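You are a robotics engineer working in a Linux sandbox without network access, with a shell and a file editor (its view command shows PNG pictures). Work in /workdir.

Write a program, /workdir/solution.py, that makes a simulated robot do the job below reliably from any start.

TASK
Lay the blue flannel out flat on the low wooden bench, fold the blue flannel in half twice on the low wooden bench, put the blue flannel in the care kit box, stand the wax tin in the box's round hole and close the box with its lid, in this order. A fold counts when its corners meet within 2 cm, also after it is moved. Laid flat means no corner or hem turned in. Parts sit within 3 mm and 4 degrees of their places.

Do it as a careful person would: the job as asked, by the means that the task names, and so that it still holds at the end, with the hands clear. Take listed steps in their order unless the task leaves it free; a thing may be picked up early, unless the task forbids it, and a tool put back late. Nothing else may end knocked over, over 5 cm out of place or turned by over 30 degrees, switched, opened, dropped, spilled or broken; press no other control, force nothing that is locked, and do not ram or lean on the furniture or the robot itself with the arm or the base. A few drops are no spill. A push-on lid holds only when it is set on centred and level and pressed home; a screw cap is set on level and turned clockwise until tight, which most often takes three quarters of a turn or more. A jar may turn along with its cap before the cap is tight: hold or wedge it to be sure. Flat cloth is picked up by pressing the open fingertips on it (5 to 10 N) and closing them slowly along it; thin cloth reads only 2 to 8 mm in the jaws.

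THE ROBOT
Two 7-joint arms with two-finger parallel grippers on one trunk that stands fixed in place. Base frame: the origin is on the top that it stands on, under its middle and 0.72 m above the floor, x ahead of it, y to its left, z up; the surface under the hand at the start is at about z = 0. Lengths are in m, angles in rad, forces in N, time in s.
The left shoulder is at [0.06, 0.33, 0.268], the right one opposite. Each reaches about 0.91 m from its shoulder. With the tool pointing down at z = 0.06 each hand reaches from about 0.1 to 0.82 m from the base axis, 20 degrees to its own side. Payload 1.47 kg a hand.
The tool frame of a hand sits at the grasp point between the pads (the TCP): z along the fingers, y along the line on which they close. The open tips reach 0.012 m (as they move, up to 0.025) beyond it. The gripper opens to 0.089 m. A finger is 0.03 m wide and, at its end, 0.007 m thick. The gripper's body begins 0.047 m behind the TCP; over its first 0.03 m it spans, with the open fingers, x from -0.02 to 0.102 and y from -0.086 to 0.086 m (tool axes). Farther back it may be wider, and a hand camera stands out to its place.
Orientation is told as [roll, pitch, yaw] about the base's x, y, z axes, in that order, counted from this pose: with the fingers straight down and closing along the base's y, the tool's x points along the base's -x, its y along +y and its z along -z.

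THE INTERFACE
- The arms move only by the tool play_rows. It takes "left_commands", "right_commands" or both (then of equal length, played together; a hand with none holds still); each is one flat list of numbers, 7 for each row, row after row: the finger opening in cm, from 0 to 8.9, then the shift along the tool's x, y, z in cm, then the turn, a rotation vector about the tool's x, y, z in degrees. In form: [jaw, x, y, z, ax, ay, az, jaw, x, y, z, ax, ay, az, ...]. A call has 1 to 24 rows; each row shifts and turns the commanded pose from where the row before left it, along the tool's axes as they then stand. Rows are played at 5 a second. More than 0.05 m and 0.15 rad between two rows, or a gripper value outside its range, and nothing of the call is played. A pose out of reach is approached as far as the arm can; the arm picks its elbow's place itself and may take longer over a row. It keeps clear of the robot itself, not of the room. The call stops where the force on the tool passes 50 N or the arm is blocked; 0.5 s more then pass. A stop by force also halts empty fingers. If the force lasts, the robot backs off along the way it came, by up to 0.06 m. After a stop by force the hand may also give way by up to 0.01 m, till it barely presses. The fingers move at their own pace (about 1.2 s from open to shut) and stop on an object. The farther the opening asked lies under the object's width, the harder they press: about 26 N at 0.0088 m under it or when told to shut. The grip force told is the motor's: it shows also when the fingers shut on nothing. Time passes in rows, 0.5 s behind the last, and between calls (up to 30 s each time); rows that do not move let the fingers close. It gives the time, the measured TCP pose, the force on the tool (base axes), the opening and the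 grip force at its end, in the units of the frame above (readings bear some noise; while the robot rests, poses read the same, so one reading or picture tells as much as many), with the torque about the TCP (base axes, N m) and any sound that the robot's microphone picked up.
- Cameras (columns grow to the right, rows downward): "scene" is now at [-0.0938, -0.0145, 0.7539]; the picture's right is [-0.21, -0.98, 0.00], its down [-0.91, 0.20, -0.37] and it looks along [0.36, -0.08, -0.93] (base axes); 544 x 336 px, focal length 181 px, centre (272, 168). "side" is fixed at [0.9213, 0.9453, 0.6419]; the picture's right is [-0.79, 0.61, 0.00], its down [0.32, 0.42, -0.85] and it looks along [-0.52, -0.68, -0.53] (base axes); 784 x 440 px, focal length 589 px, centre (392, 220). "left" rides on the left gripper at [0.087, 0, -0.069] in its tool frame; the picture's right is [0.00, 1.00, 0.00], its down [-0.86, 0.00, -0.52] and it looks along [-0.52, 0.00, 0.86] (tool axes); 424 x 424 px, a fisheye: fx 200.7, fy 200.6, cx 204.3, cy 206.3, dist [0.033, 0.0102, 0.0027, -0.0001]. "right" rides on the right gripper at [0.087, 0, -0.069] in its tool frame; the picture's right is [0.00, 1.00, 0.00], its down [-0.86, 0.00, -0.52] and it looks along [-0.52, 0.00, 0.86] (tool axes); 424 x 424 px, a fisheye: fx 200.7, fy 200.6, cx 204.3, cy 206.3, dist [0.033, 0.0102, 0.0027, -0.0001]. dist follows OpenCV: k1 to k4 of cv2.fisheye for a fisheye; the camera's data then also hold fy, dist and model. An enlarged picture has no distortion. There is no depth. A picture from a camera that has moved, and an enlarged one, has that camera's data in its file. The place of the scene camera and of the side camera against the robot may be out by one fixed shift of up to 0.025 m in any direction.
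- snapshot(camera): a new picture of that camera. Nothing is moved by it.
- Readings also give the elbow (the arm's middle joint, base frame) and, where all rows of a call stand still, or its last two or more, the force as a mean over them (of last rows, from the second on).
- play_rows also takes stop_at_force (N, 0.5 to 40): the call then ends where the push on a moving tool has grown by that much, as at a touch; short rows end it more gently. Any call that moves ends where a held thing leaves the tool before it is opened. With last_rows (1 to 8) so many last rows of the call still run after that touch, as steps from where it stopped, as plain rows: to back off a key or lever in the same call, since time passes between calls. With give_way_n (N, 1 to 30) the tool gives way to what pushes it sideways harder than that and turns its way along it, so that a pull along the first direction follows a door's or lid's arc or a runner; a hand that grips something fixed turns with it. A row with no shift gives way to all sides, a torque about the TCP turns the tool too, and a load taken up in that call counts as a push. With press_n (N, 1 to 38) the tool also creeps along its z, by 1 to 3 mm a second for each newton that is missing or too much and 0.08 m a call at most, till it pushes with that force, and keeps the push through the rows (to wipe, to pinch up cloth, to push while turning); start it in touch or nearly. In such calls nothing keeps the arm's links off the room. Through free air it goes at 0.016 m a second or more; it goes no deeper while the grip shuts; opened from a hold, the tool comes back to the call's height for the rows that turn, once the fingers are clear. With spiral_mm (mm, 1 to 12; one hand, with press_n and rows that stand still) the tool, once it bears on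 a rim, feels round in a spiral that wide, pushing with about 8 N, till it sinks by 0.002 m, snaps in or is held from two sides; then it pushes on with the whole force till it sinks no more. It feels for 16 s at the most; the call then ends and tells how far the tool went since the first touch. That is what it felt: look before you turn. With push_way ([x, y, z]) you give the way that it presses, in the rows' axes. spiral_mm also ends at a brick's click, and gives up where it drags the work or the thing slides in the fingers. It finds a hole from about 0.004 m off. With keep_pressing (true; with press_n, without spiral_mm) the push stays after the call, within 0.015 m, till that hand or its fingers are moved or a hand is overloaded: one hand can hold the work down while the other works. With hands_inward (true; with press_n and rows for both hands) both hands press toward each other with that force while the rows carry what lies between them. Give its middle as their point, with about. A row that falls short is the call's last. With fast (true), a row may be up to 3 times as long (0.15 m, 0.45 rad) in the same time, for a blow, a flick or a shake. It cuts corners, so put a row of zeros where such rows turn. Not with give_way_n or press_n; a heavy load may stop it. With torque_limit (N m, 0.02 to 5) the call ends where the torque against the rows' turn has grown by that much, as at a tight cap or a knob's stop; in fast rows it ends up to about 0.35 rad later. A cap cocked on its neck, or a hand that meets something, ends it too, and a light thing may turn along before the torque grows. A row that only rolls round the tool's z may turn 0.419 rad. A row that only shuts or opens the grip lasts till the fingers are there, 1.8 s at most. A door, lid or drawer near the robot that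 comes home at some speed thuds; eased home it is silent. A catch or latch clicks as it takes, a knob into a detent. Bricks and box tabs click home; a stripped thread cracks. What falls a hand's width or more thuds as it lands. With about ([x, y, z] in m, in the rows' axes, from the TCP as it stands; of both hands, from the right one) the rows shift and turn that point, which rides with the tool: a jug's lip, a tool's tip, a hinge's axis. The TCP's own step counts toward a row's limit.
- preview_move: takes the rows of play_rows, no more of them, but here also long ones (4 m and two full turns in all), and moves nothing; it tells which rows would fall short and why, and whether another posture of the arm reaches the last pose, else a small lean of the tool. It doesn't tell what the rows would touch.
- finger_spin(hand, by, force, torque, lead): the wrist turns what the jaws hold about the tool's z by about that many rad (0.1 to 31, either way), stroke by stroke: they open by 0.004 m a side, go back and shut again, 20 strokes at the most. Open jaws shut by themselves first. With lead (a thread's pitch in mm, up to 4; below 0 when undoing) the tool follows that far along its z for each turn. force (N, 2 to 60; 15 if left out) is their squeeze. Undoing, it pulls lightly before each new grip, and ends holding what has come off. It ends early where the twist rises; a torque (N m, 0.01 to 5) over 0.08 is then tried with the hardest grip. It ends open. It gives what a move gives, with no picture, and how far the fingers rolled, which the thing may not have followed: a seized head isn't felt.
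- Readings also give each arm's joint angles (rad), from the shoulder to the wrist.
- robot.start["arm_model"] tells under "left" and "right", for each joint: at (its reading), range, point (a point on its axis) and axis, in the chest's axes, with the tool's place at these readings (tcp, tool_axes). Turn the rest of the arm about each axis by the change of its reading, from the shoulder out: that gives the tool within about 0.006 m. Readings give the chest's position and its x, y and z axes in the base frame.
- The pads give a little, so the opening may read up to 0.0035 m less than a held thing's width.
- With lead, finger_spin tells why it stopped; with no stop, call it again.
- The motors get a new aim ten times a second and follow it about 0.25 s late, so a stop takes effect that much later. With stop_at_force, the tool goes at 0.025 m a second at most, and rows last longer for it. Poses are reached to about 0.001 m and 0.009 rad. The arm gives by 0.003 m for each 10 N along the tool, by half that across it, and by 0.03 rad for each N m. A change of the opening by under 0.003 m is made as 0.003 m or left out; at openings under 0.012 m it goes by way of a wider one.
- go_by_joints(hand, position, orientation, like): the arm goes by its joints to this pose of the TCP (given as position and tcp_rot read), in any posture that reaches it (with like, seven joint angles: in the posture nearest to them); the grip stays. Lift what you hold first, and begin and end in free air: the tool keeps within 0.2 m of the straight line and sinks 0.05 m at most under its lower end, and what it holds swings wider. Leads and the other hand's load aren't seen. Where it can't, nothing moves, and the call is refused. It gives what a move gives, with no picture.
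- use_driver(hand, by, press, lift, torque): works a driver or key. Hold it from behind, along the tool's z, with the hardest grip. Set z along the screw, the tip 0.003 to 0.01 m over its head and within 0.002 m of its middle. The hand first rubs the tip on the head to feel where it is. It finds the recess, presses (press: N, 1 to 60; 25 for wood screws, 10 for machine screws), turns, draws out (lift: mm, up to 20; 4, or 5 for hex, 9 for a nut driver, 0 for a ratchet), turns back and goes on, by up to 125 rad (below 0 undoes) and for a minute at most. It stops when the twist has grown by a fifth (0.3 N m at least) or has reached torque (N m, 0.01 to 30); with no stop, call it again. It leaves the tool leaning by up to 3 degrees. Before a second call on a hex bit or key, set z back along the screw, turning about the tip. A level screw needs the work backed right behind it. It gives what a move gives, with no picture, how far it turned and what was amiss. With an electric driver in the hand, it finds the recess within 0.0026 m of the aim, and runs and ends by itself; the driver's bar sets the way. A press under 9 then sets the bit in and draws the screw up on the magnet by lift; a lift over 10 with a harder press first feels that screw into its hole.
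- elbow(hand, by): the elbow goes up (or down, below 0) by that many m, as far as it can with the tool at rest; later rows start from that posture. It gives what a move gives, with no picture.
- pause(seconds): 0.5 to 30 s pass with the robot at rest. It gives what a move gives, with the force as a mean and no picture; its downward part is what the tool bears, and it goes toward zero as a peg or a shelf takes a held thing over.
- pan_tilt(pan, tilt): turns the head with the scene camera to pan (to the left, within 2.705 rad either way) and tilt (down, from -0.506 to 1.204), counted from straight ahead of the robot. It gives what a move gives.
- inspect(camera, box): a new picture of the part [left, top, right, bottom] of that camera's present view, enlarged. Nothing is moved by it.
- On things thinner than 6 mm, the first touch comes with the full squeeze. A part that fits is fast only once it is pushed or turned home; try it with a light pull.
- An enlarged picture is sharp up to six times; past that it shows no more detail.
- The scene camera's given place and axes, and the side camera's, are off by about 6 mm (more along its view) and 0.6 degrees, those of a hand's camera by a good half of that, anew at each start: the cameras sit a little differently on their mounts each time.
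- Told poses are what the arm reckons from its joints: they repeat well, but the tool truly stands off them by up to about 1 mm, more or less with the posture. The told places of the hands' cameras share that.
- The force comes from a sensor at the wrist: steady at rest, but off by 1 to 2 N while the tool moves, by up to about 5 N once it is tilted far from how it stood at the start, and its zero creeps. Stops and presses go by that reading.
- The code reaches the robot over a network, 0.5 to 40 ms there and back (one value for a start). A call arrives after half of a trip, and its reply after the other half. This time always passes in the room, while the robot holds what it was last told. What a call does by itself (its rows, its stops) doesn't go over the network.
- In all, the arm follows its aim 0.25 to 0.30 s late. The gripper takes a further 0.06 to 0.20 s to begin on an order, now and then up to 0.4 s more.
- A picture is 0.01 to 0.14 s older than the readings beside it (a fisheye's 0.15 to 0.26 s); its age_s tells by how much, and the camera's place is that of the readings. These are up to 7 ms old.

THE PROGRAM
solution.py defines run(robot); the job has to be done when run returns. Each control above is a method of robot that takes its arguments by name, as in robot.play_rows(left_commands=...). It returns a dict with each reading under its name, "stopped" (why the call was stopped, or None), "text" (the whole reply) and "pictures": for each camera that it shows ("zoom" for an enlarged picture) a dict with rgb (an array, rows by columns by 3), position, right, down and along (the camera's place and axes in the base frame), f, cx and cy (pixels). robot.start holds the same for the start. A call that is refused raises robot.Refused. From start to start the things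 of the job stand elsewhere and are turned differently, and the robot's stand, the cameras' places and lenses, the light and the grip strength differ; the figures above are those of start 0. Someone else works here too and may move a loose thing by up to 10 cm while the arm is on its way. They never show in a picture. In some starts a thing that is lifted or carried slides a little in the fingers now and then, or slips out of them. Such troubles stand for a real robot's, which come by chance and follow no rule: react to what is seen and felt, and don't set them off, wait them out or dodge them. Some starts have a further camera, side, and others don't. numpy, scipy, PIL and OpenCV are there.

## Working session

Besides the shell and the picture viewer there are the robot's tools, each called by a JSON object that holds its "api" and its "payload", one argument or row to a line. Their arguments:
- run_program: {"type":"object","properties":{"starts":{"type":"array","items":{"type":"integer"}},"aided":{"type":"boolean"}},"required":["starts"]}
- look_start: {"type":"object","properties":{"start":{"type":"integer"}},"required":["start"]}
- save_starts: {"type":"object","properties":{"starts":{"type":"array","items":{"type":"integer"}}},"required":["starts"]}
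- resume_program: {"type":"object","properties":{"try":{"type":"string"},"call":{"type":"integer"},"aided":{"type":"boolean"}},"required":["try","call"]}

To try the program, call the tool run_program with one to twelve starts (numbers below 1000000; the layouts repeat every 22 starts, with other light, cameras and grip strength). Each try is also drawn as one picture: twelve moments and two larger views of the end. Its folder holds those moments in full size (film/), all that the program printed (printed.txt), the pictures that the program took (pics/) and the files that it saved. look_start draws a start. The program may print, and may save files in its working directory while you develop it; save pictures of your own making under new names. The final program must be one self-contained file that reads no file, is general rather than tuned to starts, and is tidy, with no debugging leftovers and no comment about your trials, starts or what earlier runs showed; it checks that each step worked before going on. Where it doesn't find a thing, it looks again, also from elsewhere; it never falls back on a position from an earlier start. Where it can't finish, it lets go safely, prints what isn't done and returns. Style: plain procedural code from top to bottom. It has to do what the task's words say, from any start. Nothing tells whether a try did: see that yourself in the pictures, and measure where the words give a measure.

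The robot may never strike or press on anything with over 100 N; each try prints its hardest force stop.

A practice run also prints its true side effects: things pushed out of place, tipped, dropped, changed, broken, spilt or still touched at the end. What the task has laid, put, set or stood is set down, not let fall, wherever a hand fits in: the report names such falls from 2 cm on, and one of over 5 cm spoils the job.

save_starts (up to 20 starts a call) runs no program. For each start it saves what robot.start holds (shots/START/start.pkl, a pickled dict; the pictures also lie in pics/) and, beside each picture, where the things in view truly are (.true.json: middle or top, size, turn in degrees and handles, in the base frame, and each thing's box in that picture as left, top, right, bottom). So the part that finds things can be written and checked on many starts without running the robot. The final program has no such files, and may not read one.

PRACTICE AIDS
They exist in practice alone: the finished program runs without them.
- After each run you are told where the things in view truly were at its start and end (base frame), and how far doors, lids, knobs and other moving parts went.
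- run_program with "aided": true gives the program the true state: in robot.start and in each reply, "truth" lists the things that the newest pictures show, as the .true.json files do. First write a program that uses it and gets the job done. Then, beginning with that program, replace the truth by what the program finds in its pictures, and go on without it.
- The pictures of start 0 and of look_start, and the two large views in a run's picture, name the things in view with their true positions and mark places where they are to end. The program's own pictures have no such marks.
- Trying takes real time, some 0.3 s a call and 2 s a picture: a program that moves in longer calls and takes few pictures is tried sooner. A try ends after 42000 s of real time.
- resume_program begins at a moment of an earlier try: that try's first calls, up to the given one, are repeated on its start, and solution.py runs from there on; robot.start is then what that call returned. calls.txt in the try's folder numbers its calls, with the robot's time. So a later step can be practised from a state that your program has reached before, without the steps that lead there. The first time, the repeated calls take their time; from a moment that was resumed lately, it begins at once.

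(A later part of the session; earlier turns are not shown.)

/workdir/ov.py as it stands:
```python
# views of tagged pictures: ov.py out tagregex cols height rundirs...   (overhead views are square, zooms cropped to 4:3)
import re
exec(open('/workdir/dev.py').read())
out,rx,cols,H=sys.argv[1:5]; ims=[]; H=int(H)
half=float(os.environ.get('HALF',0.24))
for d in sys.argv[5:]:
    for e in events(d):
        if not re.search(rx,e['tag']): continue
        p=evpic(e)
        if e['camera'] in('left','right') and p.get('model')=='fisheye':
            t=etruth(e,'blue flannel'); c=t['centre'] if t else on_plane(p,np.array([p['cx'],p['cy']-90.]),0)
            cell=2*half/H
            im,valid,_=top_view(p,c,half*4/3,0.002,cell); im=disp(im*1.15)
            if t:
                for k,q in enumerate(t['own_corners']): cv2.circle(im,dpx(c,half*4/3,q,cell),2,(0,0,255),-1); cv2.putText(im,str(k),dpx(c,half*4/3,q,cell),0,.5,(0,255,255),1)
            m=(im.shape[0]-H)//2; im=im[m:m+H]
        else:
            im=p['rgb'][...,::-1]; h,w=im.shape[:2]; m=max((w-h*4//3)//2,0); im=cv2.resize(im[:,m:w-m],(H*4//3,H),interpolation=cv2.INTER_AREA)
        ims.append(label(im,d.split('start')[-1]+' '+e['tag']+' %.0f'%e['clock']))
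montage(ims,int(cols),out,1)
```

View /workdir/v/a.png

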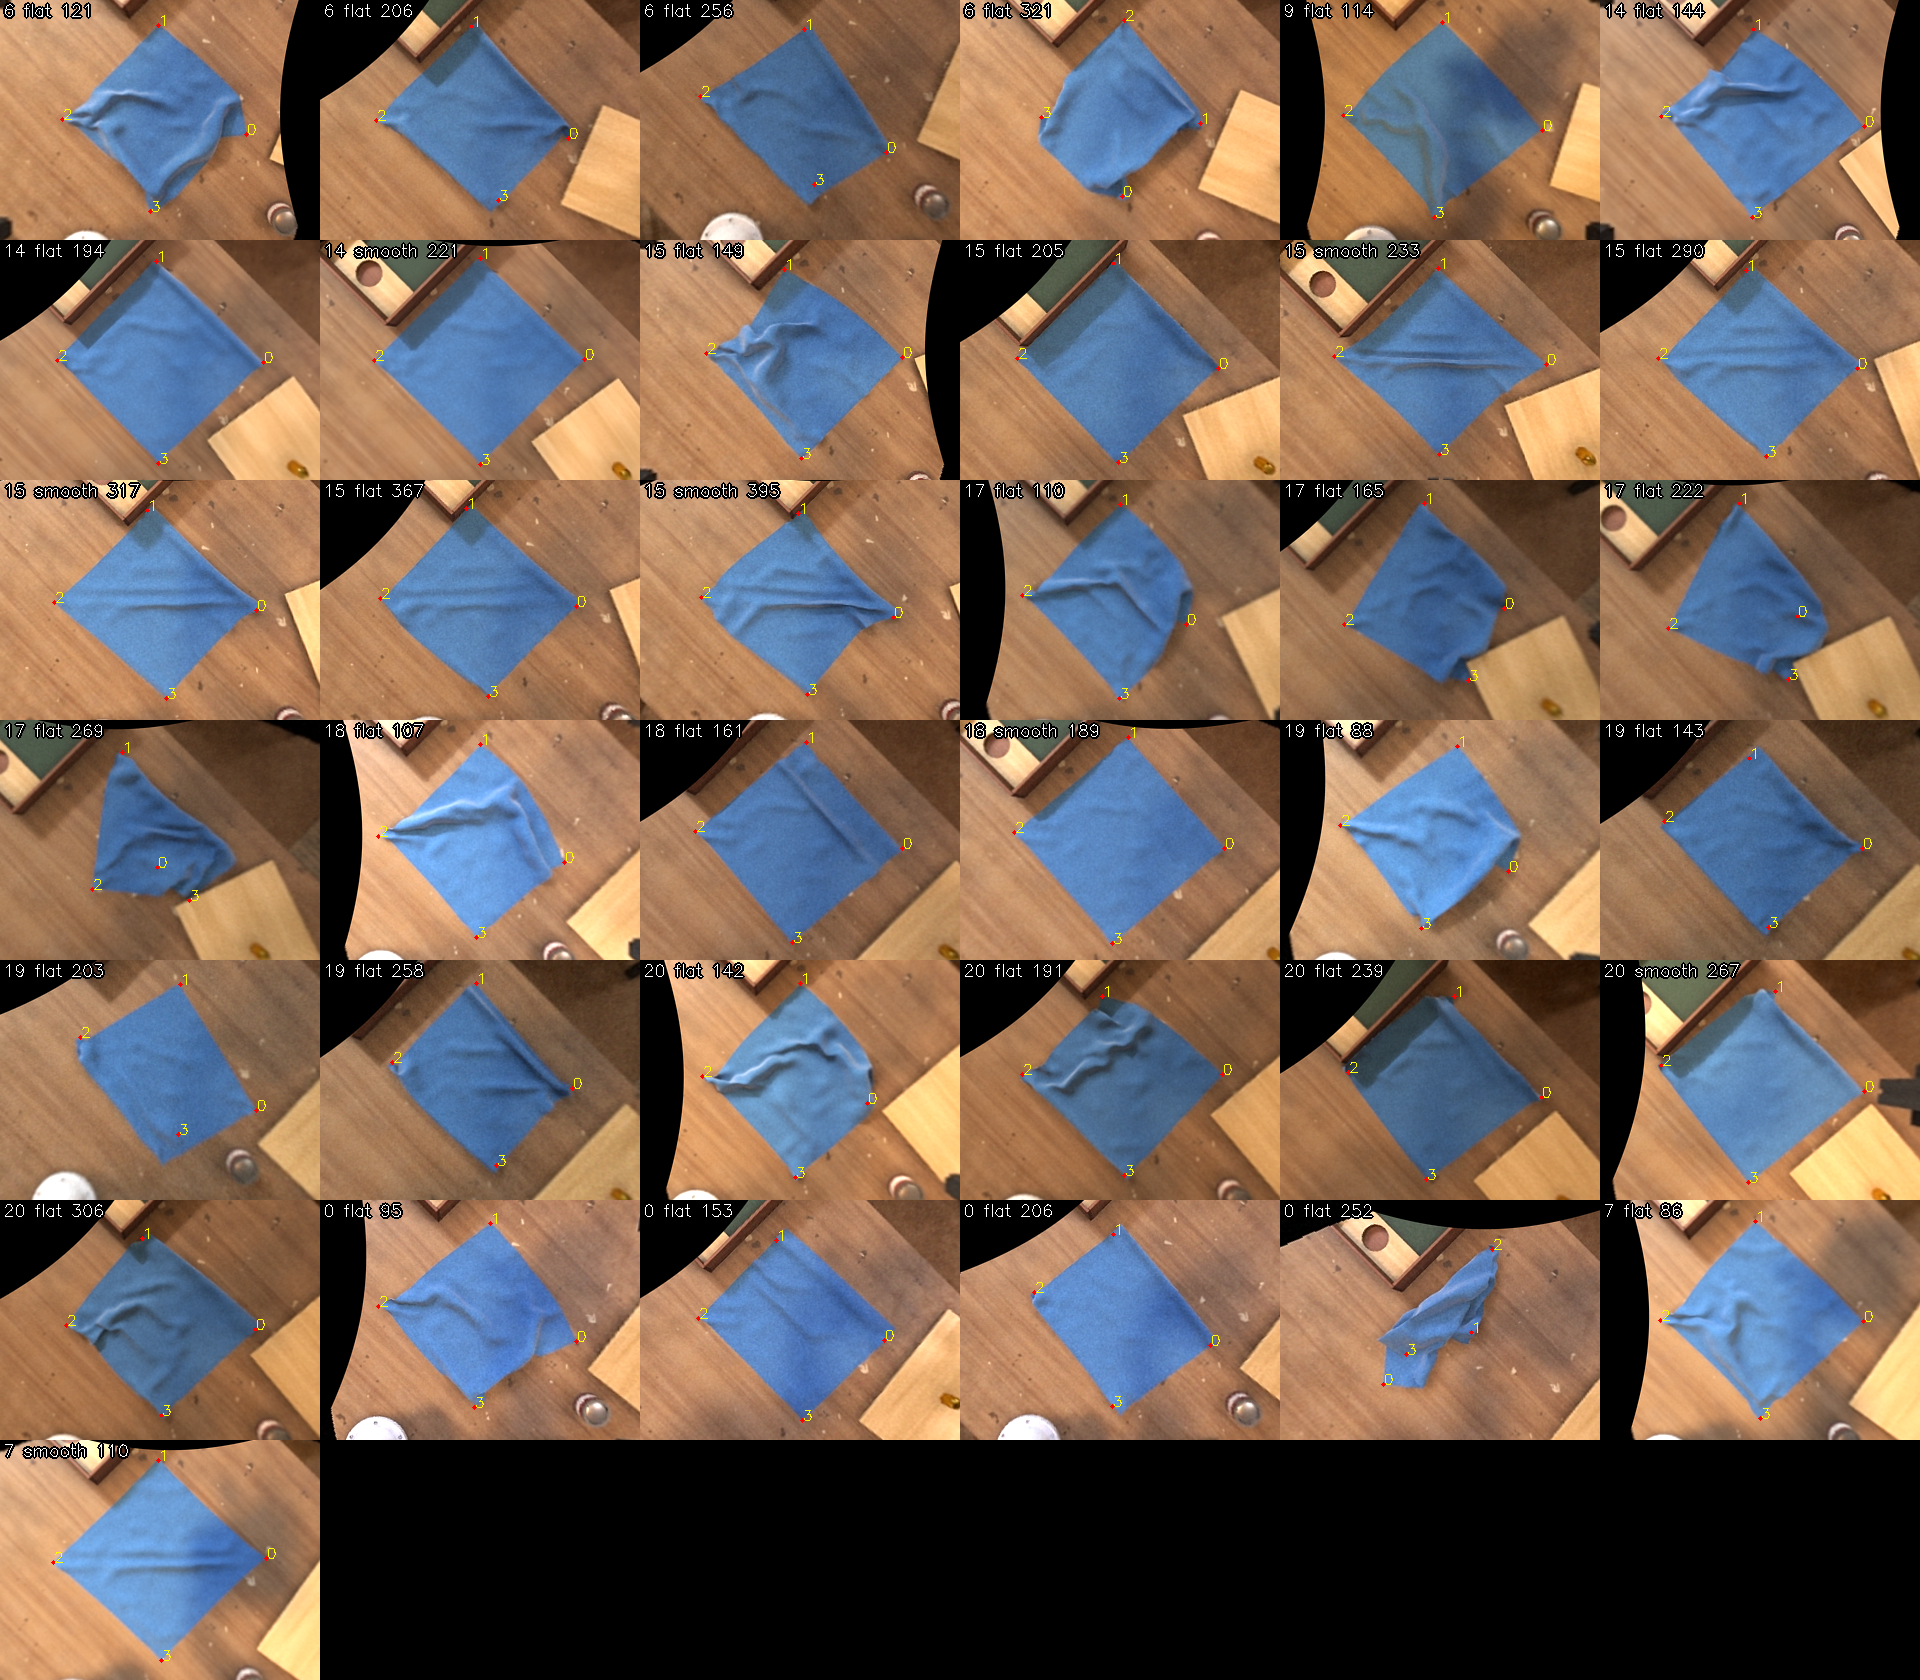

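```bash
cd /workdir; python3 ov.py v/a.png '^(taut)$' 5 290 runs/008_start{6,9,14,15,16,17,18,19,20,21,0,7}
```

```text
(no output)
```

View /workdir/v/a.png

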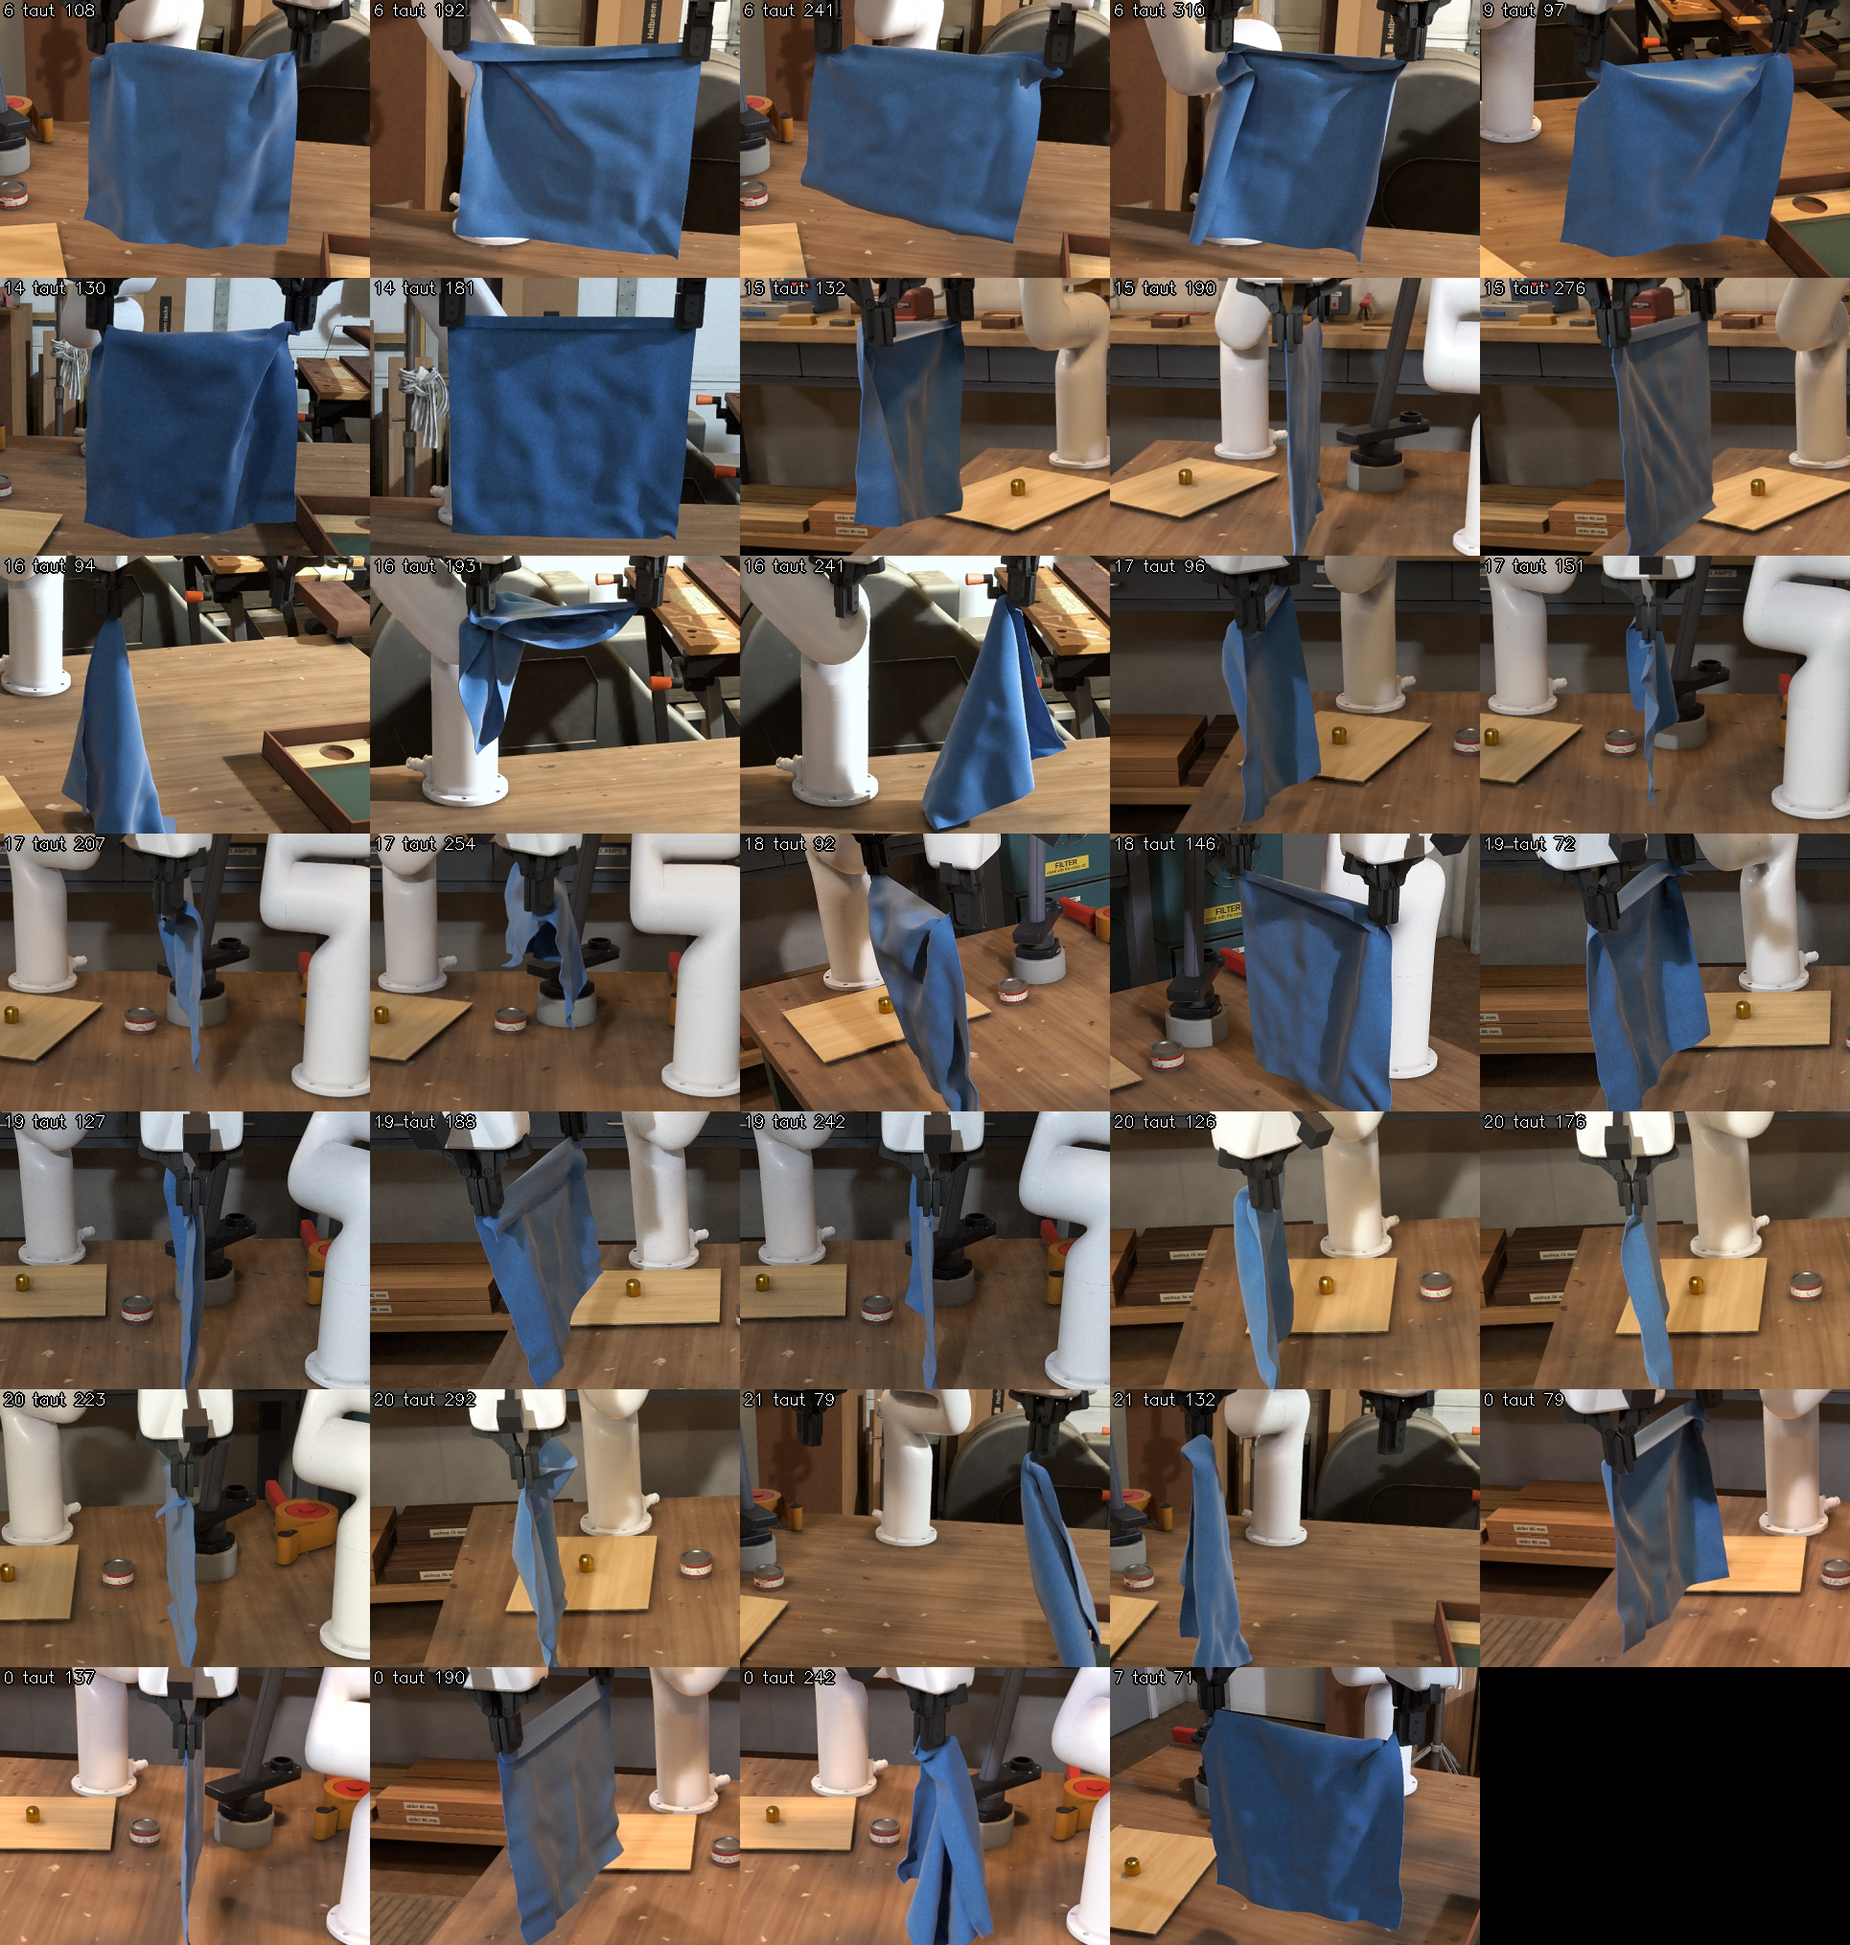

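```bash
cd /workdir; HALF=0.17 python3 ov.py v/a.png '^(f1|fold1|f2|fold2|over box|in box|boxed)' 5 290 runs/008_start{14,18,7}; grep -h -E "fold1|fold2|boxed|smooth" runs/008_start{14,18,7}/log.txt | cut -c1-200
```

```text
[ 221.0  1977] smooth true [[0.447, -0.099, 0.001], [0.649, 0.109, 0.001], [0.445, 0.322, 0.002], [0.238, 0.11, 0.005]] 0.99 0.007
[ 254.2  2250] fold1 true [[0.281, 0.043, 0.002], [0.483, 0.255, 0.003], [0.485, 0.264, 0.004], [0.281, 0.048, 0.007]] 0.51 0.013
[ 289.1  2468] fold2 true [[0.516, 0.129, 0.001], [0.515, 0.164, 0.003], [0.452, 0.196, 0.001], [0.45, 0.139, 0.001]] 0.28 0.031
[ 320.0  2758] boxed true [[0.608, 0.228, 0.024], [0.617, 0.321, 0.008], [0.602, 0.198, 0.006], [0.642, 0.251, 0.007]] 0.32 0.049
[ 189.0  1792] smooth true [[0.413, -0.123, 0.001], [0.633, 0.071, 0.004], [0.443, 0.298, 0.001], [0.222, 0.102, 0.007]] 1.0 0.007
[ 222.2  2029] fold1 true [[0.328, -0.069, 0.002], [0.55, 0.126, 0.005], [0.553, 0.133, 0.003], [0.329, -0.064, 0.001]] 0.51 0.013
[ 251.9  2331] fold2 true [[0.468, 0.086, 0.003], [0.471, 0.109, 0.001], [0.464, 0.136, 0.013], [0.466, 0.133, 0.004]] 0.27 0.039
[ 275.3  2530] boxed true [[0.687, 0.317, 0.013], [0.667, 0.308, 0.012], [0.649, 0.299, 0.015], [0.643, 0.304, 0.016]] 0.27 0.043
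[ 109.5  1011] smooth true [[0.366, -0.058, 0.002], [0.563, 0.157, 0.005], [0.358, 0.366, 0.001], [0.161, 0.15, 0.002]] 0.95 0.01
[ 142.4  1302] fold1 true [[0.305, -0.027, 0.003], [0.503, 0.193, 0.009], [0.507, 0.201, 0.006], [0.307, -0.02, 0.001]] 0.5 0.013
[ 166.3  1527] fold2 true [[0.442, 0.148, 0.001], [0.444, 0.133, 0.008], [0.421, 0.272, 0.004], [0.349, 0.186, 0.001]] 0.31 0.04
[ 191.1  1842] boxed true [[0.688, 0.33, 0.006], [0.695, 0.31, 0.019], [0.565, 0.271, 0.03], [0.572, 0.275, 0.025]] 0.3 0.045
```

View /workdir/v/a.png

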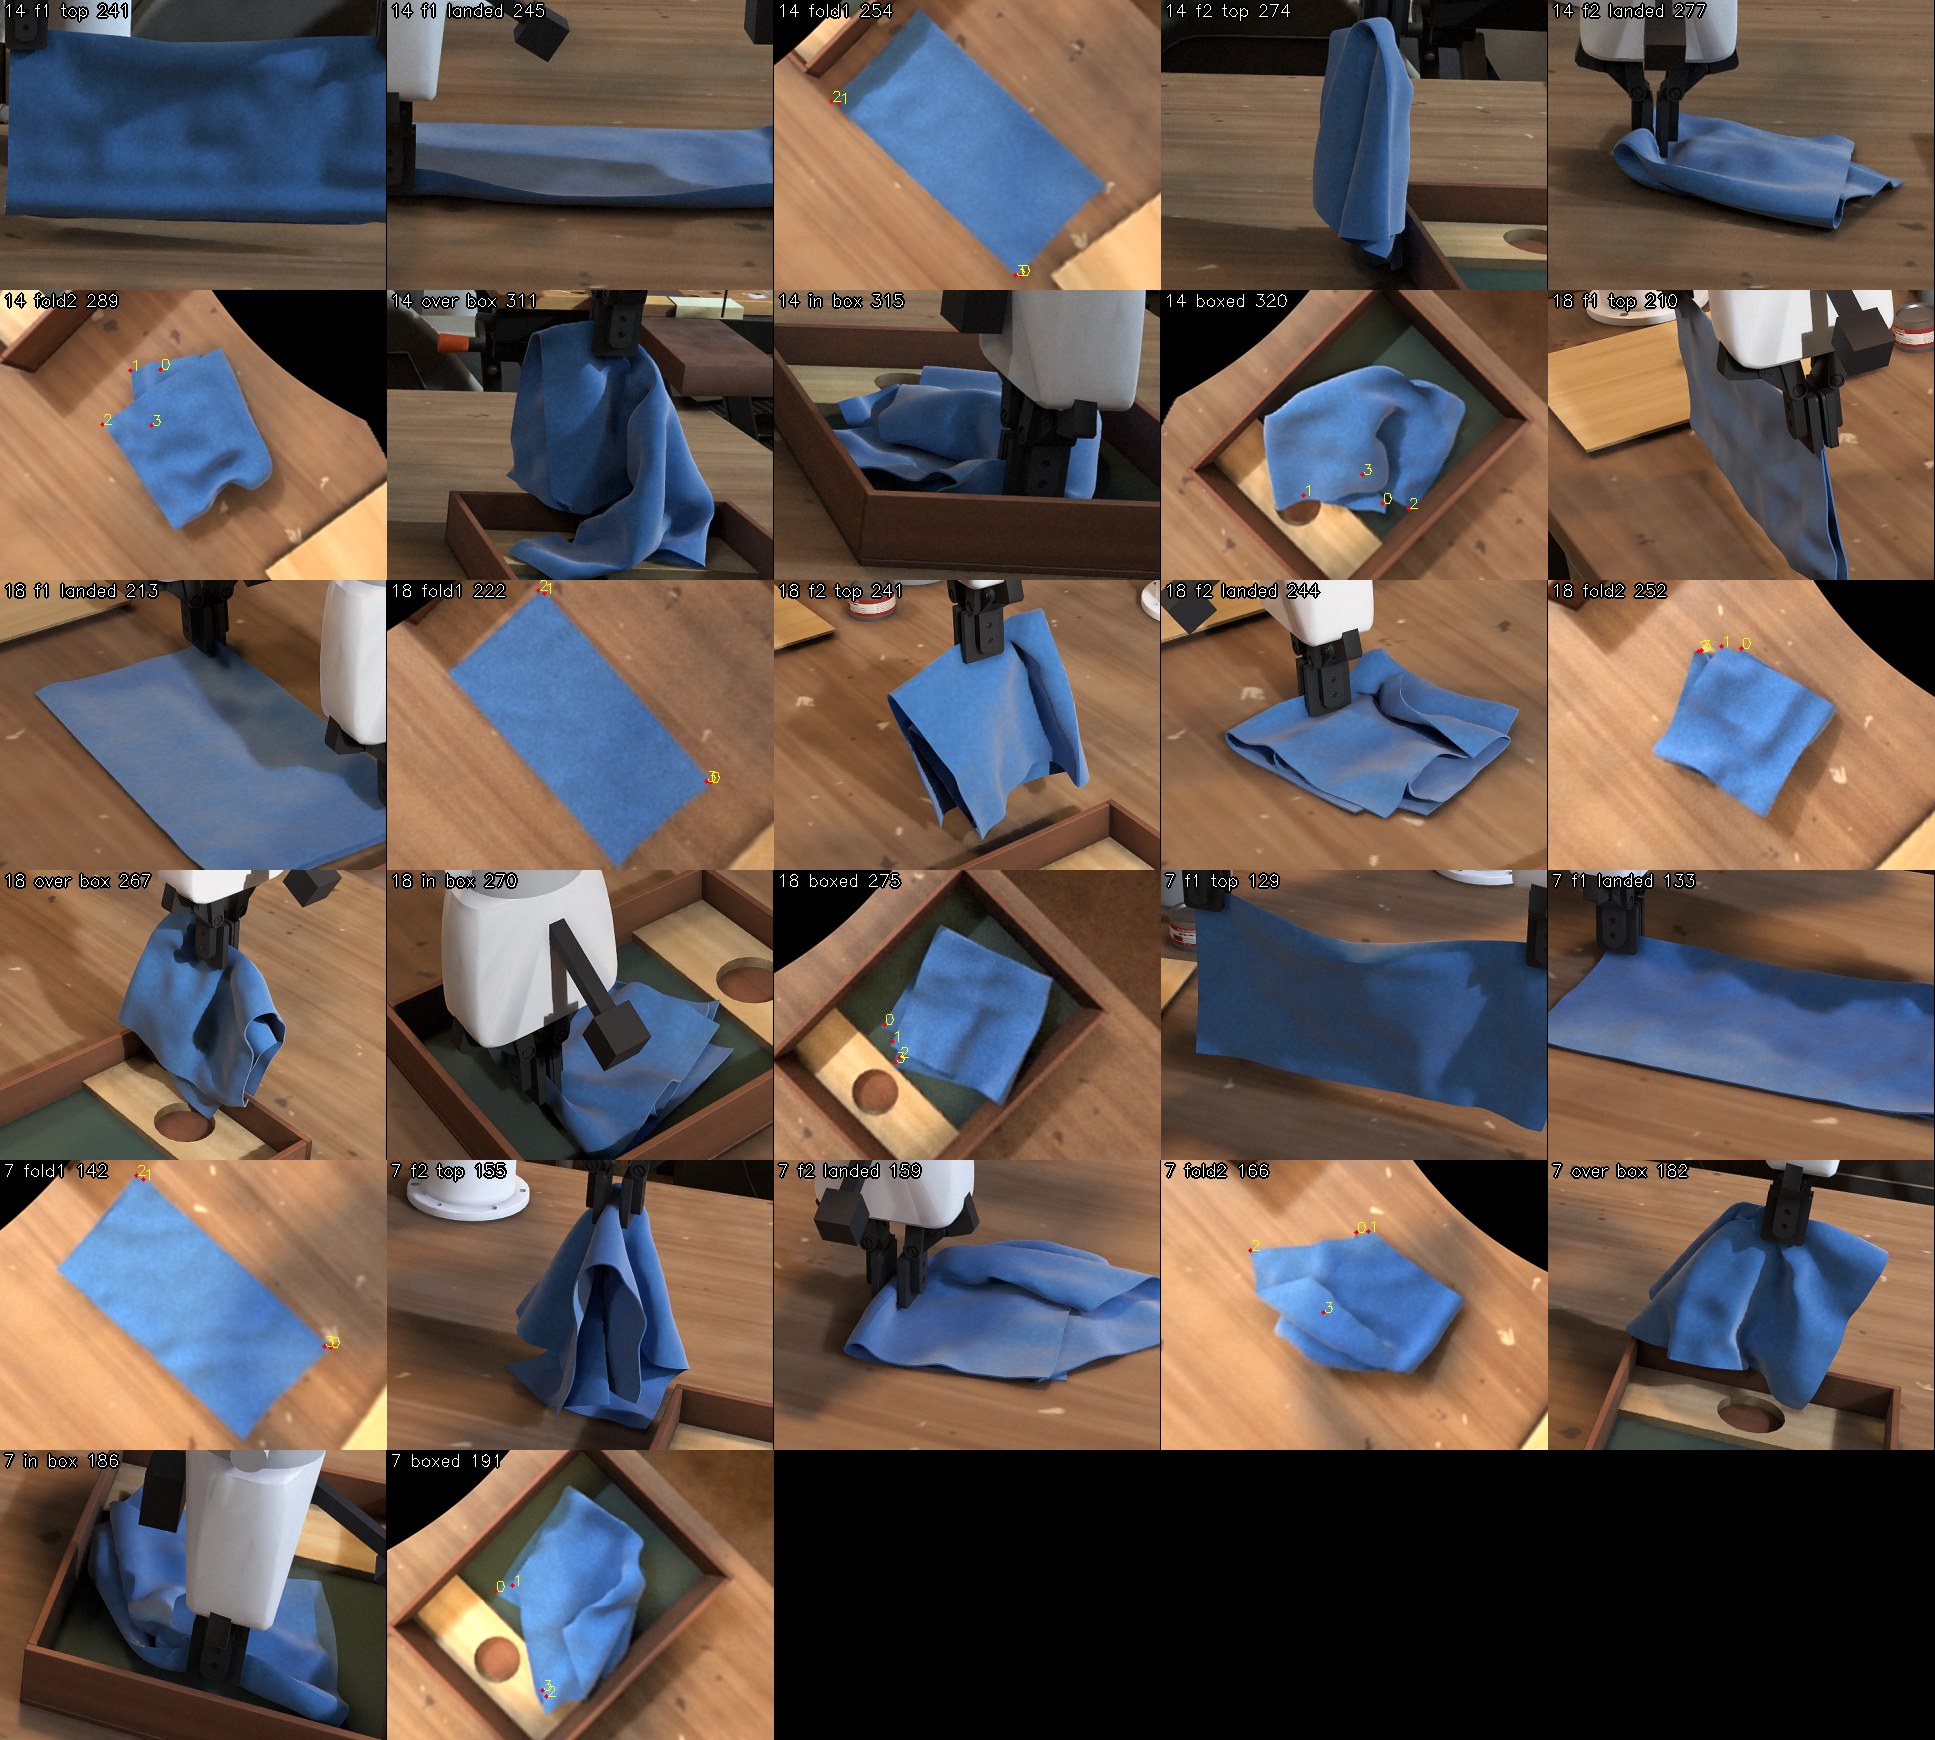

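```bash
cd /workdir; for d in runs/006_* runs/007_*; do echo $d $(tr '\n' ' ' < $d/printed.txt | cut -c1-330); done; grep -h "pinched" runs/008_start{14,18,7}/log.txt | cut -c1-150
```

```text
runs/006_start0 0 {'inset': 0.012, 'heap_w': 0.03, 'splay': 0.78} (0.025, 0.004, 0.008, 0.0, 0.0, 0.007) (0.035, -0.005, 0.005, 0.08, 0.0, 0.012) diag flat [ 11. 177. 187. 280. 285. 392.] 0.39 0.045 File "solution.py", line 379, in play reply = call("play_rows", **{hand + "_commands": r.ravel().tolist() for hand, r in part.items()}, **opt
runs/006_start1 1 {'inset': 0.018, 'heap_w': 0.03, 'splay': 0.78} (0.03, -0.005, 0.008, 0.0, 0.0, 0.007) (0.035, 0.006, 0.005, 0.0, 0.0, 0.012) diag flat [184. 234. 277. 291. 318. 365.] 0.8 0.028 flat [ 71. 116. 168. 267. 271. 281.] 0.31 0.062 Traceback (most recent call last): File "solution.py", line 758, in run _, first, second = next(
runs/006_start10 8 {'inset': 0.012, 'heap_w': 0.03, 'splay': 0.3} (0.04, 0.004, 0.008, 0.0, 0.0, 0.007) (0.035, -0.005, 0.005, 0.08, 0.4, 0.012) side flat [ 33. 137. 166. 203. 229. 342.] 0.38 0.053 File "solution.py", line 379, in play reply = call("play_rows", **{hand + "_commands": r.ravel().tolist() for hand, r in part.items()}, **optio
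runs/006_start11 9 {'inset': 0.018, 'heap_w': 0.03, 'splay': 0.3} (0.025, 0.004, 0.008, 0.0, 0.4, 0.007) (0.035, 0.006, 0.005, 0.0, 0.4, 0.012) side flat [ 72. 141. 156. 203. 214. 354.] 0.33 0.035 File "solution.py", line 379, in play reply = call("play_rows", **{hand + "_commands": r.ravel().tolist() for hand, r in part.items()}, **option
runs/006_start12 10 {'inset': 0.012, 'heap_w': 0.04, 'splay': 0.3} (0.03, -0.005, 0.008, 0.0, 0.4, 0.007) (0.035, -0.005, 0.005, 0.0, 0.4, 0.012) side flat [161. 286. 289. 289. 341. 377.] 0.79 0.029 flat [ 79. 86. 117. 206. 266. 276.] 0.31 0.068 fold1 [ 80. 86. 120. 162. 218. 234.] 0.34 0.062 Traceback (most recent call last): File "solution
runs/006_start13 11 {'inset': 0.018, 'heap_w': 0.04, 'splay': 0.3} (0.04, 0.004, 0.008, 0.0, 0.4, 0.007) (0.045, -0.005, 0.005, 0.08, 0.4, 0.012) side flat [153. 284. 292. 293. 339. 375.] 0.76 0.043 flat [255. 279. 293. 295. 395. 397.] 0.88 0.029 fold1 [ 60. 67. 287. 289. 293. 308.] 0.5 0.015 fold2 [ 54. 66. 67. 128. 151. 179.] 0.31 0.027 box
runs/006_start2 2 {'inset': 0.012, 'heap_w': 0.04, 'splay': 0.78} (0.04, 0.004, 0.008, 0.0, 0.0, 0.007) (0.035, -0.005, 0.005, 0.0, 0.0, 0.012) diag flat [ 58. 70. 125. 211. 268. 335.] 0.33 0.034 File "solution.py", line 379, in play reply = call("play_rows", **{hand + "_commands": r.ravel().tolist() for hand, r in part.items()}, **optio
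runs/006_start3 3 {'inset': 0.018, 'heap_w': 0.04, 'splay': 0.78} (0.025, 0.004, 0.008, 0.0, 0.4, 0.007) (0.045, -0.005, 0.005, 0.08, 0.0, 0.012) diag flat [ 53. 55. 77. 192. 243. 251.] 0.34 0.061 File "solution.py", line 379, in play reply = call("play_rows", **{hand + "_commands": r.ravel().tolist() for hand, r in part.items()}, **opt
runs/006_start4 4 {'inset': 0.012, 'heap_w': 0.03, 'splay': 0.78} (0.03, -0.005, 0.008, 0.0, 0.4, 0.007) (0.035, -0.005, 0.005, 0.08, 0.0, 0.012) across flat [ 83. 165. 197. 207. 277. 356.] 0.36 0.053 flat [ 73. 172. 177. 186. 244. 309.] 0.35 0.055 Traceback (most recent call last): File "solution.py", line 758, in run _, first, second =
runs/006_start5 5 {'inset': 0.018, 'heap_w': 0.03, 'splay': 0.78} (0.04, 0.004, 0.008, 0.0, 0.4, 0.007) (0.035, 0.006, 0.005, 0.0, 0.0, 0.012) across flat [177. 240. 270. 289. 341. 342.] 0.8 0.021 flat [192. 214. 245. 292. 316. 341.] 0.77 0.022 fold1 [ 56. 203. 213. 214. 258. 299.] 0.54 0.027 fold2 [ 50. 113. 116. 176. 255. 278.] 0.36 0.042 box
runs/006_start7 6 {'inset': 0.012, 'heap_w': 0.04, 'splay': 0.3} (0.025, 0.004, 0.008, 0.0, 0.0, 0.007) (0.035, -0.005, 0.005, 0.0, 0.4, 0.012) across flat [270. 280. 290. 293. 393. 408.] 0.92 0.02 flat [267. 286. 287. 294. 393. 409.] 0.93 0.021 fold1 [268. 291. 293. 295. 400. 411.] 0.95 0.019 Traceback (most recent call last): File "solution
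runs/006_start8 7 {'inset': 0.018, 'heap_w': 0.04, 'splay': 0.3} (0.03, -0.005, 0.008, 0.0, 0.0, 0.007) (0.045, -0.005, 0.005, 0.08, 0.4, 0.012) across flat [ 32. 109. 135. 227. 235. 294.] 0.37 0.06 flat [ 83. 100. 108. 161. 239. 242.] 0.31 0.059 Traceback (most recent call last): File "solution.py", line 758, in run _, first, second = ne
runs/007_start0 0 0.24 4 0 (0.04, 0.016) 0 (0, 0.05) crease pair23 l0:1.9 r0:2.6 span268 flat[214 260 288 289 341 395] o0.89 z28 pair21 r2:2.9 l0:2.6 span244 flat[277 284 285 296 397 410] o0.91 z19 smooth[287 291 296 297 411 417] o0.97 z15 f1[2.9, 2.9] fold1[ 61 65 294 296 300 304] o0.51 z12 f2[8.3] fold2[54 58 66 66 82 90] o0.25 z17 carr
runs/007_start1 1 0.265 4 0 (0.035, 0.02) 0 (-0.02, 0.05) crease_in pair23 l0:2.6 r0:1.6 span268 stopped in row 17 (right hand): the held thing left the tool flat[274 275 293 298 384 421] o0.91 z24 smooth[284 290 291 298 401 422] o0.97 z11 f1[3.2, 2.9] fold1[ 58 62 290 294 296 311] o0.51 z15 f2[10.9] fold2[31 35 46 60 64 87] o0.25 z27 carr
runs/007_start10 8 0.24 4 3 (0.05, 0.018) 0 (0, 0.07) crease pair23 l0:2.7 r0:2.7 span252 flat[233 275 280 285 372 386] o0.82 z32 pair10 r0:2.4 l0:2.7 span260 flat[288 289 289 291 406 411] o0.97 z9 smooth[290 296 296 297 415 419] o1.00 z9 f1[2.7, 2.7] fold1[ 31 34 296 297 298 299] o0.51 z10 f2[3.2] fold2[33 38 45 57 60 60] o0.26 z24 carry
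runs/007_start11 9 0.265 4 3 (0.04, 0.016) 0.4 (0, 0.05) crease_in pair23 l0:2.5 r0:2.0 span268 flat[286 288 291 291 399 418] o0.98 z15 smooth[288 292 294 299 407 422] o1.00 z11 f1[2.5, 2.7] a hand was stopped on its way: the left hand fell short real 820
runs/007_start12 10 0.24 2 3 (0.035, 0.02) 0.4 (-0.02, 0.05) corner pair23 l0:2.3 r0:2.0 span276 flat[283 288 290 292 397 418] o0.96 z10 smooth[285 293 296 297 405 422] o0.98 z8 f1[2.9, 2.9] fold1[ 31 31 287 291 298 304] o0.51 z11 f2[4.9] fold2[22 26 27 29 33 40] o0.25 z21 carry 6.8 boxed[17 19 26 30 45 54] o0.19 z43 real 1306
runs/007_start13 11 0.265 2 3 (0.05, 0.018) 0.4 (0, 0.07) hem pair23 l0:1.2 r0:2.9 span284 flat[276 284 288 293 396 410] o0.96 z16 smooth[287 292 295 298 407 422] o0.99 z7 f1[2.9, 2.9] fold1[ 55 60 292 294 299 308] o0.51 z10 f2[4.0] fold2[28 38 43 47 57 70] o0.24 z29 carry 7.5 boxed[ 35 55 194 216 228 245] o0.28 z66 real 1248
runs/007_start2 2 0.24 2 0 (0.05, 0.018) 0 (0, 0.07) corner pair23 l0:2.4 r0:2.8 span244 flat[265 274 289 294 382 410] o0.89 z24 smooth[267 291 293 297 398 413] o0.93 z16 f1[2.8, 2.8] fold1[ 30 67 291 292 294 301] o0.48 z17 f2[3.8] fold2[18 23 37 37 52 68] o0.25 z24 carry 3.8 boxed[ 20 59 75 211 248 258] o0.24 z61 real 1306
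runs/007_start3 3 0.265 2 0 (0.04, 0.016) 0.4 (0, 0.05) hem pair23 l0:2.9 r0:1.6 span292 flat[ 3 84 85 284 286 329] o0.40 z41 pair10 could not reach the flannel: stopped in row 4 (left hand): t flat[ 3 84 85 284 286 329] o0.40 z41 pair30 l0:30.7 r0:4.0 span292 flat[ 21 102 112 143 245 256] o0.26 z55 not flat real 1079
runs/007_start4 4 0.24 4 0 (0.035, 0.02) 0.4 (-0.02, 0.05) crease pair23 l0:2.3 r1:2.9 span260 flat[281 290 292 293 403 414] o0.97 z13 smooth[289 294 295 296 410 420] o1.00 z7 f1[2.9, 2.9] fold1[ 56 60 291 294 298 306] o0.51 z11 f2[4.3] fold2[54 56 62 62 63 99] o0.25 z35 carry 6.7 boxed[15 16 25 36 48 54] o0.23 z37 real 1668
runs/007_start5 5 0.265 4 0 (0.05, 0.018) 0.4 (0, 0.07) crease_in pair23 l0:1.9 r0:2.9 span260 flat[276 288 289 294 395 417] o0.95 z14 smooth[289 290 293 296 404 422] o0.98 z9 f1[2.9, 2.9] stopped in row 11 (left hand): the arm was blocked (arm near the other arm); the commanded pose is n real 738
runs/007_start7 6 0.24 2 3 (0.04, 0.016) 0 (0, 0.05) corner pair23 l0:2.0 r0:2.6 span276 flat[225 287 291 292 364 408] o0.87 z30 pair10 l1:3.3 r0:3.3 span252 flat[248 281 281 283 367 404] o0.95 z19 pair21 l0:2.6 r0:3.3 span260 flat[225 279 287 294 375 389] o0.88 z27 not flat real 1549
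runs/007_start8 7 0.265 2 3 (0.035, 0.02) 0 (-0.02, 0.05) hem pair23 l0:2.7 r0:0.8 span292 flat[ 41 133 146 222 248 288] o0.34 z43 pair30 l0:33.5 r0:2.0 span292 flat[ 75 77 80 114 117 154] o0.27 z44 pair30 l0:2.4 could not reach the flannel: the right hand fell short flat[ 82 90 107 121 136 188] o0.28 z38 not flat real 1185
[  46.1   220] pinched left [ 0.448   0.1364  0.0013 -5.3422 -0.0085  0.0037  0.    ] F [0.0, 0.0, 6.3] w 0.0027 20.7 q [-0.096, 0.309, 0.532, 2.375, 
[  85.1   568] pinched left [ 0.4133  0.3398  0.0012 -4.9622  0.0039 -0.0051  0.    ] F [1.1, -1.2, 6.7] w 0.0042 5.8 q [-0.497, 0.07, 0.457, 2.674, -
[ 101.4   845] pinched right [ 0.2942  0.1394  0.0016  0.513   0.0112 -0.0097  0.    ] F [-0.4, -0.2, 7.2] w 0.0011 1.7 q [0.417, 0.628, 0.73, 2.004, 
[ 122.8  1161] pinched right [ 0.2876  0.1447  0.0016  0.386   0.0054 -0.0054  0.    ] F [0.0, 0.4, 6.8] w 0.0027 9.3 q [0.447, 0.63, 0.717, 1.991, -0
[ 161.4  1549] pinched right [ 0.3528 -0.0235  0.0008 -2.288  -0.0056 -0.0004  0.    ] F [-1.0, -0.4, 8.0] w 0.0027 10.2 q [-1.218, -0.531, 2.07, 2.36
[ 171.0  1662] pinched left [ 0.5311  0.1752  0.0013 -2.29   -0.0043  0.0011  0.    ] F [-1.2, -0.5, 8.2] w 0.0027 15.6 q [-1.913, -0.688, 2.189, 2.08
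[ 237.1  2111] pinched left [ 0.5419  0.21    0.0014 -2.342   0.0029 -0.0028  0.    ] F [1.0, -0.8, 6.8] w 0.0027 5.1 q [-0.241, 0.469, 0.489, 2.128, 
[ 237.1  2111] pinched right [ 0.3526  0.0149  0.0017 -2.333   0.0028  0.0001  0.    ] F [-0.6, -0.4, 7.2] w 0.0027 5.8 q [0.089, 0.428, 0.754, 2.29, 
[ 269.1  2353] pinched left [ 0.4391  0.1024  0.0016 -3.8992 -0.0063 -0.0037  0.    ] F [0.2, -1.1, 6.0] w 0.003 6.4 q [-0.185, 0.37, 0.695, 2.34, -0.
[ 303.3  2587] pinched left [ 0.3745  0.0578  0.0033 -4.1962  0.0062 -0.0068  0.    ] F [-0.2, 0.0, 7.1] w 0.0042 7.0 q [0.054, 0.269, 0.63, 2.438, -0
[  50.0   297] pinched left [ 0.4208  0.1338  0.0007 -2.218  -0.0004  0.0028  0.    ] F [-0.7, 0.5, 7.4] w 0.0031 11.8 q [-0.473, 0.363, 0.918, 2.438,
[  66.0   514] pinched right [ 0.3181  0.021   0.001  -2.454   0.0029 -0.0067  0.    ] F [-1.1, -1.3, 7.1] w 0.0 15.6 q [-1.03, -0.665, 1.99, 2.311, 0
[  86.0   805] pinched right [ 0.3197  0.02    0.0011 -2.459   0.0085 -0.0073  0.    ] F [0.0, 0.6, 6.4] w 0.0028 6.5 q [-1.058, -0.627, 2.018, 2.32, 
[ 124.2  1193] pinched right [ 0.3034 -0.0172  0.0032 -2.527   0.0029 -0.0041  0.    ] F [-0.2, 0.7, 6.8] w 0.0028 9.7 q [0.14, 0.225, 0.728, 2.517, -
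[ 134.9  1351] pinched left [ 0.5179  0.1337  0.0009 -2.526  -0.0028  0.0005  0.    ] F [-1.5, 0.4, 7.1] w 0.0025 23.4 q [0.164, 0.433, 0.239, 2.129, 
[ 206.0  1918] pinched left [ 0.5333  0.1783  0.0011 -2.425   0.0048 -0.0025  0.    ] F [-0.7, -0.9, 6.5] w 0.0028 8.1 q [-0.454, 0.581, 0.785, 2.103,
[ 206.0  1918] pinched right [ 0.3274 -0.0024  0.0011 -2.419   0.0069 -0.0033  0.    ] F [-1.4, -1.5, 8.2] w 0.0028 5.7 q [-1.119, -0.536, 2.051, 2.37
[ 237.2  2210] pinched left [ 0.394   0.0847  0.0016 -3.9912 -0.0011 -0.0063  0.    ] F [-0.6, 0.1, 6.8] w 0.0031 8.5 q [0.017, 0.258, 0.585, 2.452, -
[ 260.0  2386] pinched left [ 0.3431  0.0287  0.0031 -3.6342 -0.0093  0.0016  0.    ] F [-1.3, -0.8, 8.8] w 0.0031 27.7 q [0.009, 0.293, 0.763, 2.449,
[  45.1   233] pinched left [ 0.4436  0.1209  0.0016 -2.299  -0.0056 -0.0017  0.    ] F [-0.2, -0.9, 6.2] w 0.0026 26.9 q [-0.246, 0.361, 0.712, 2.358
[  63.5   552] pinched right [ 0.3432  0.0154  0.001  -2.382   0.0097 -0.0073  0.    ] F [0.2, -0.6, 7.1] w 0.0023 11.5 q [-1.14, -0.646, 2.039, 2.281
[ 125.6  1152] pinched left [ 0.4544  0.2542  0.0012 -2.297  -0.002  -0.0022  0.    ] F [0.1, 0.6, 6.9] w 0.0033 3.4 q [-1.672, -0.588, 1.923, 2.435, 
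[ 125.6  1152] pinched right [ 0.276   0.0569  0.0013 -2.306   0.0004 -0.0071  0.    ] F [-0.3, -0.7, 7.2] w 0.0026 10.8 q [0.236, 0.417, 0.799, 2.323
[ 151.3  1375] pinched left [ 0.3541  0.1337  0.0026 -3.8822 -0.0077 -0.0025  0.    ] F [-0.5, -1.2, 7.0] w 0.0116 25.0 q [0.093, 0.065, 0.482, 2.677,
[ 175.2  1626] pinched left [ 0.3097  0.0803  0.0021 -3.8262  0.0109 -0.0025  0.    ] F [-0.6, 1.4, 7.5] w 0.0033 26.8 q [0.117, 0.08, 0.651, 2.665, -
```

```bash
cd /workdir; sed -n 1,200p /tmp/src_e5/clothact.py | grep -n -A28 "def fold_second\|def into_box" | head -90
```

```text
(no output)
```

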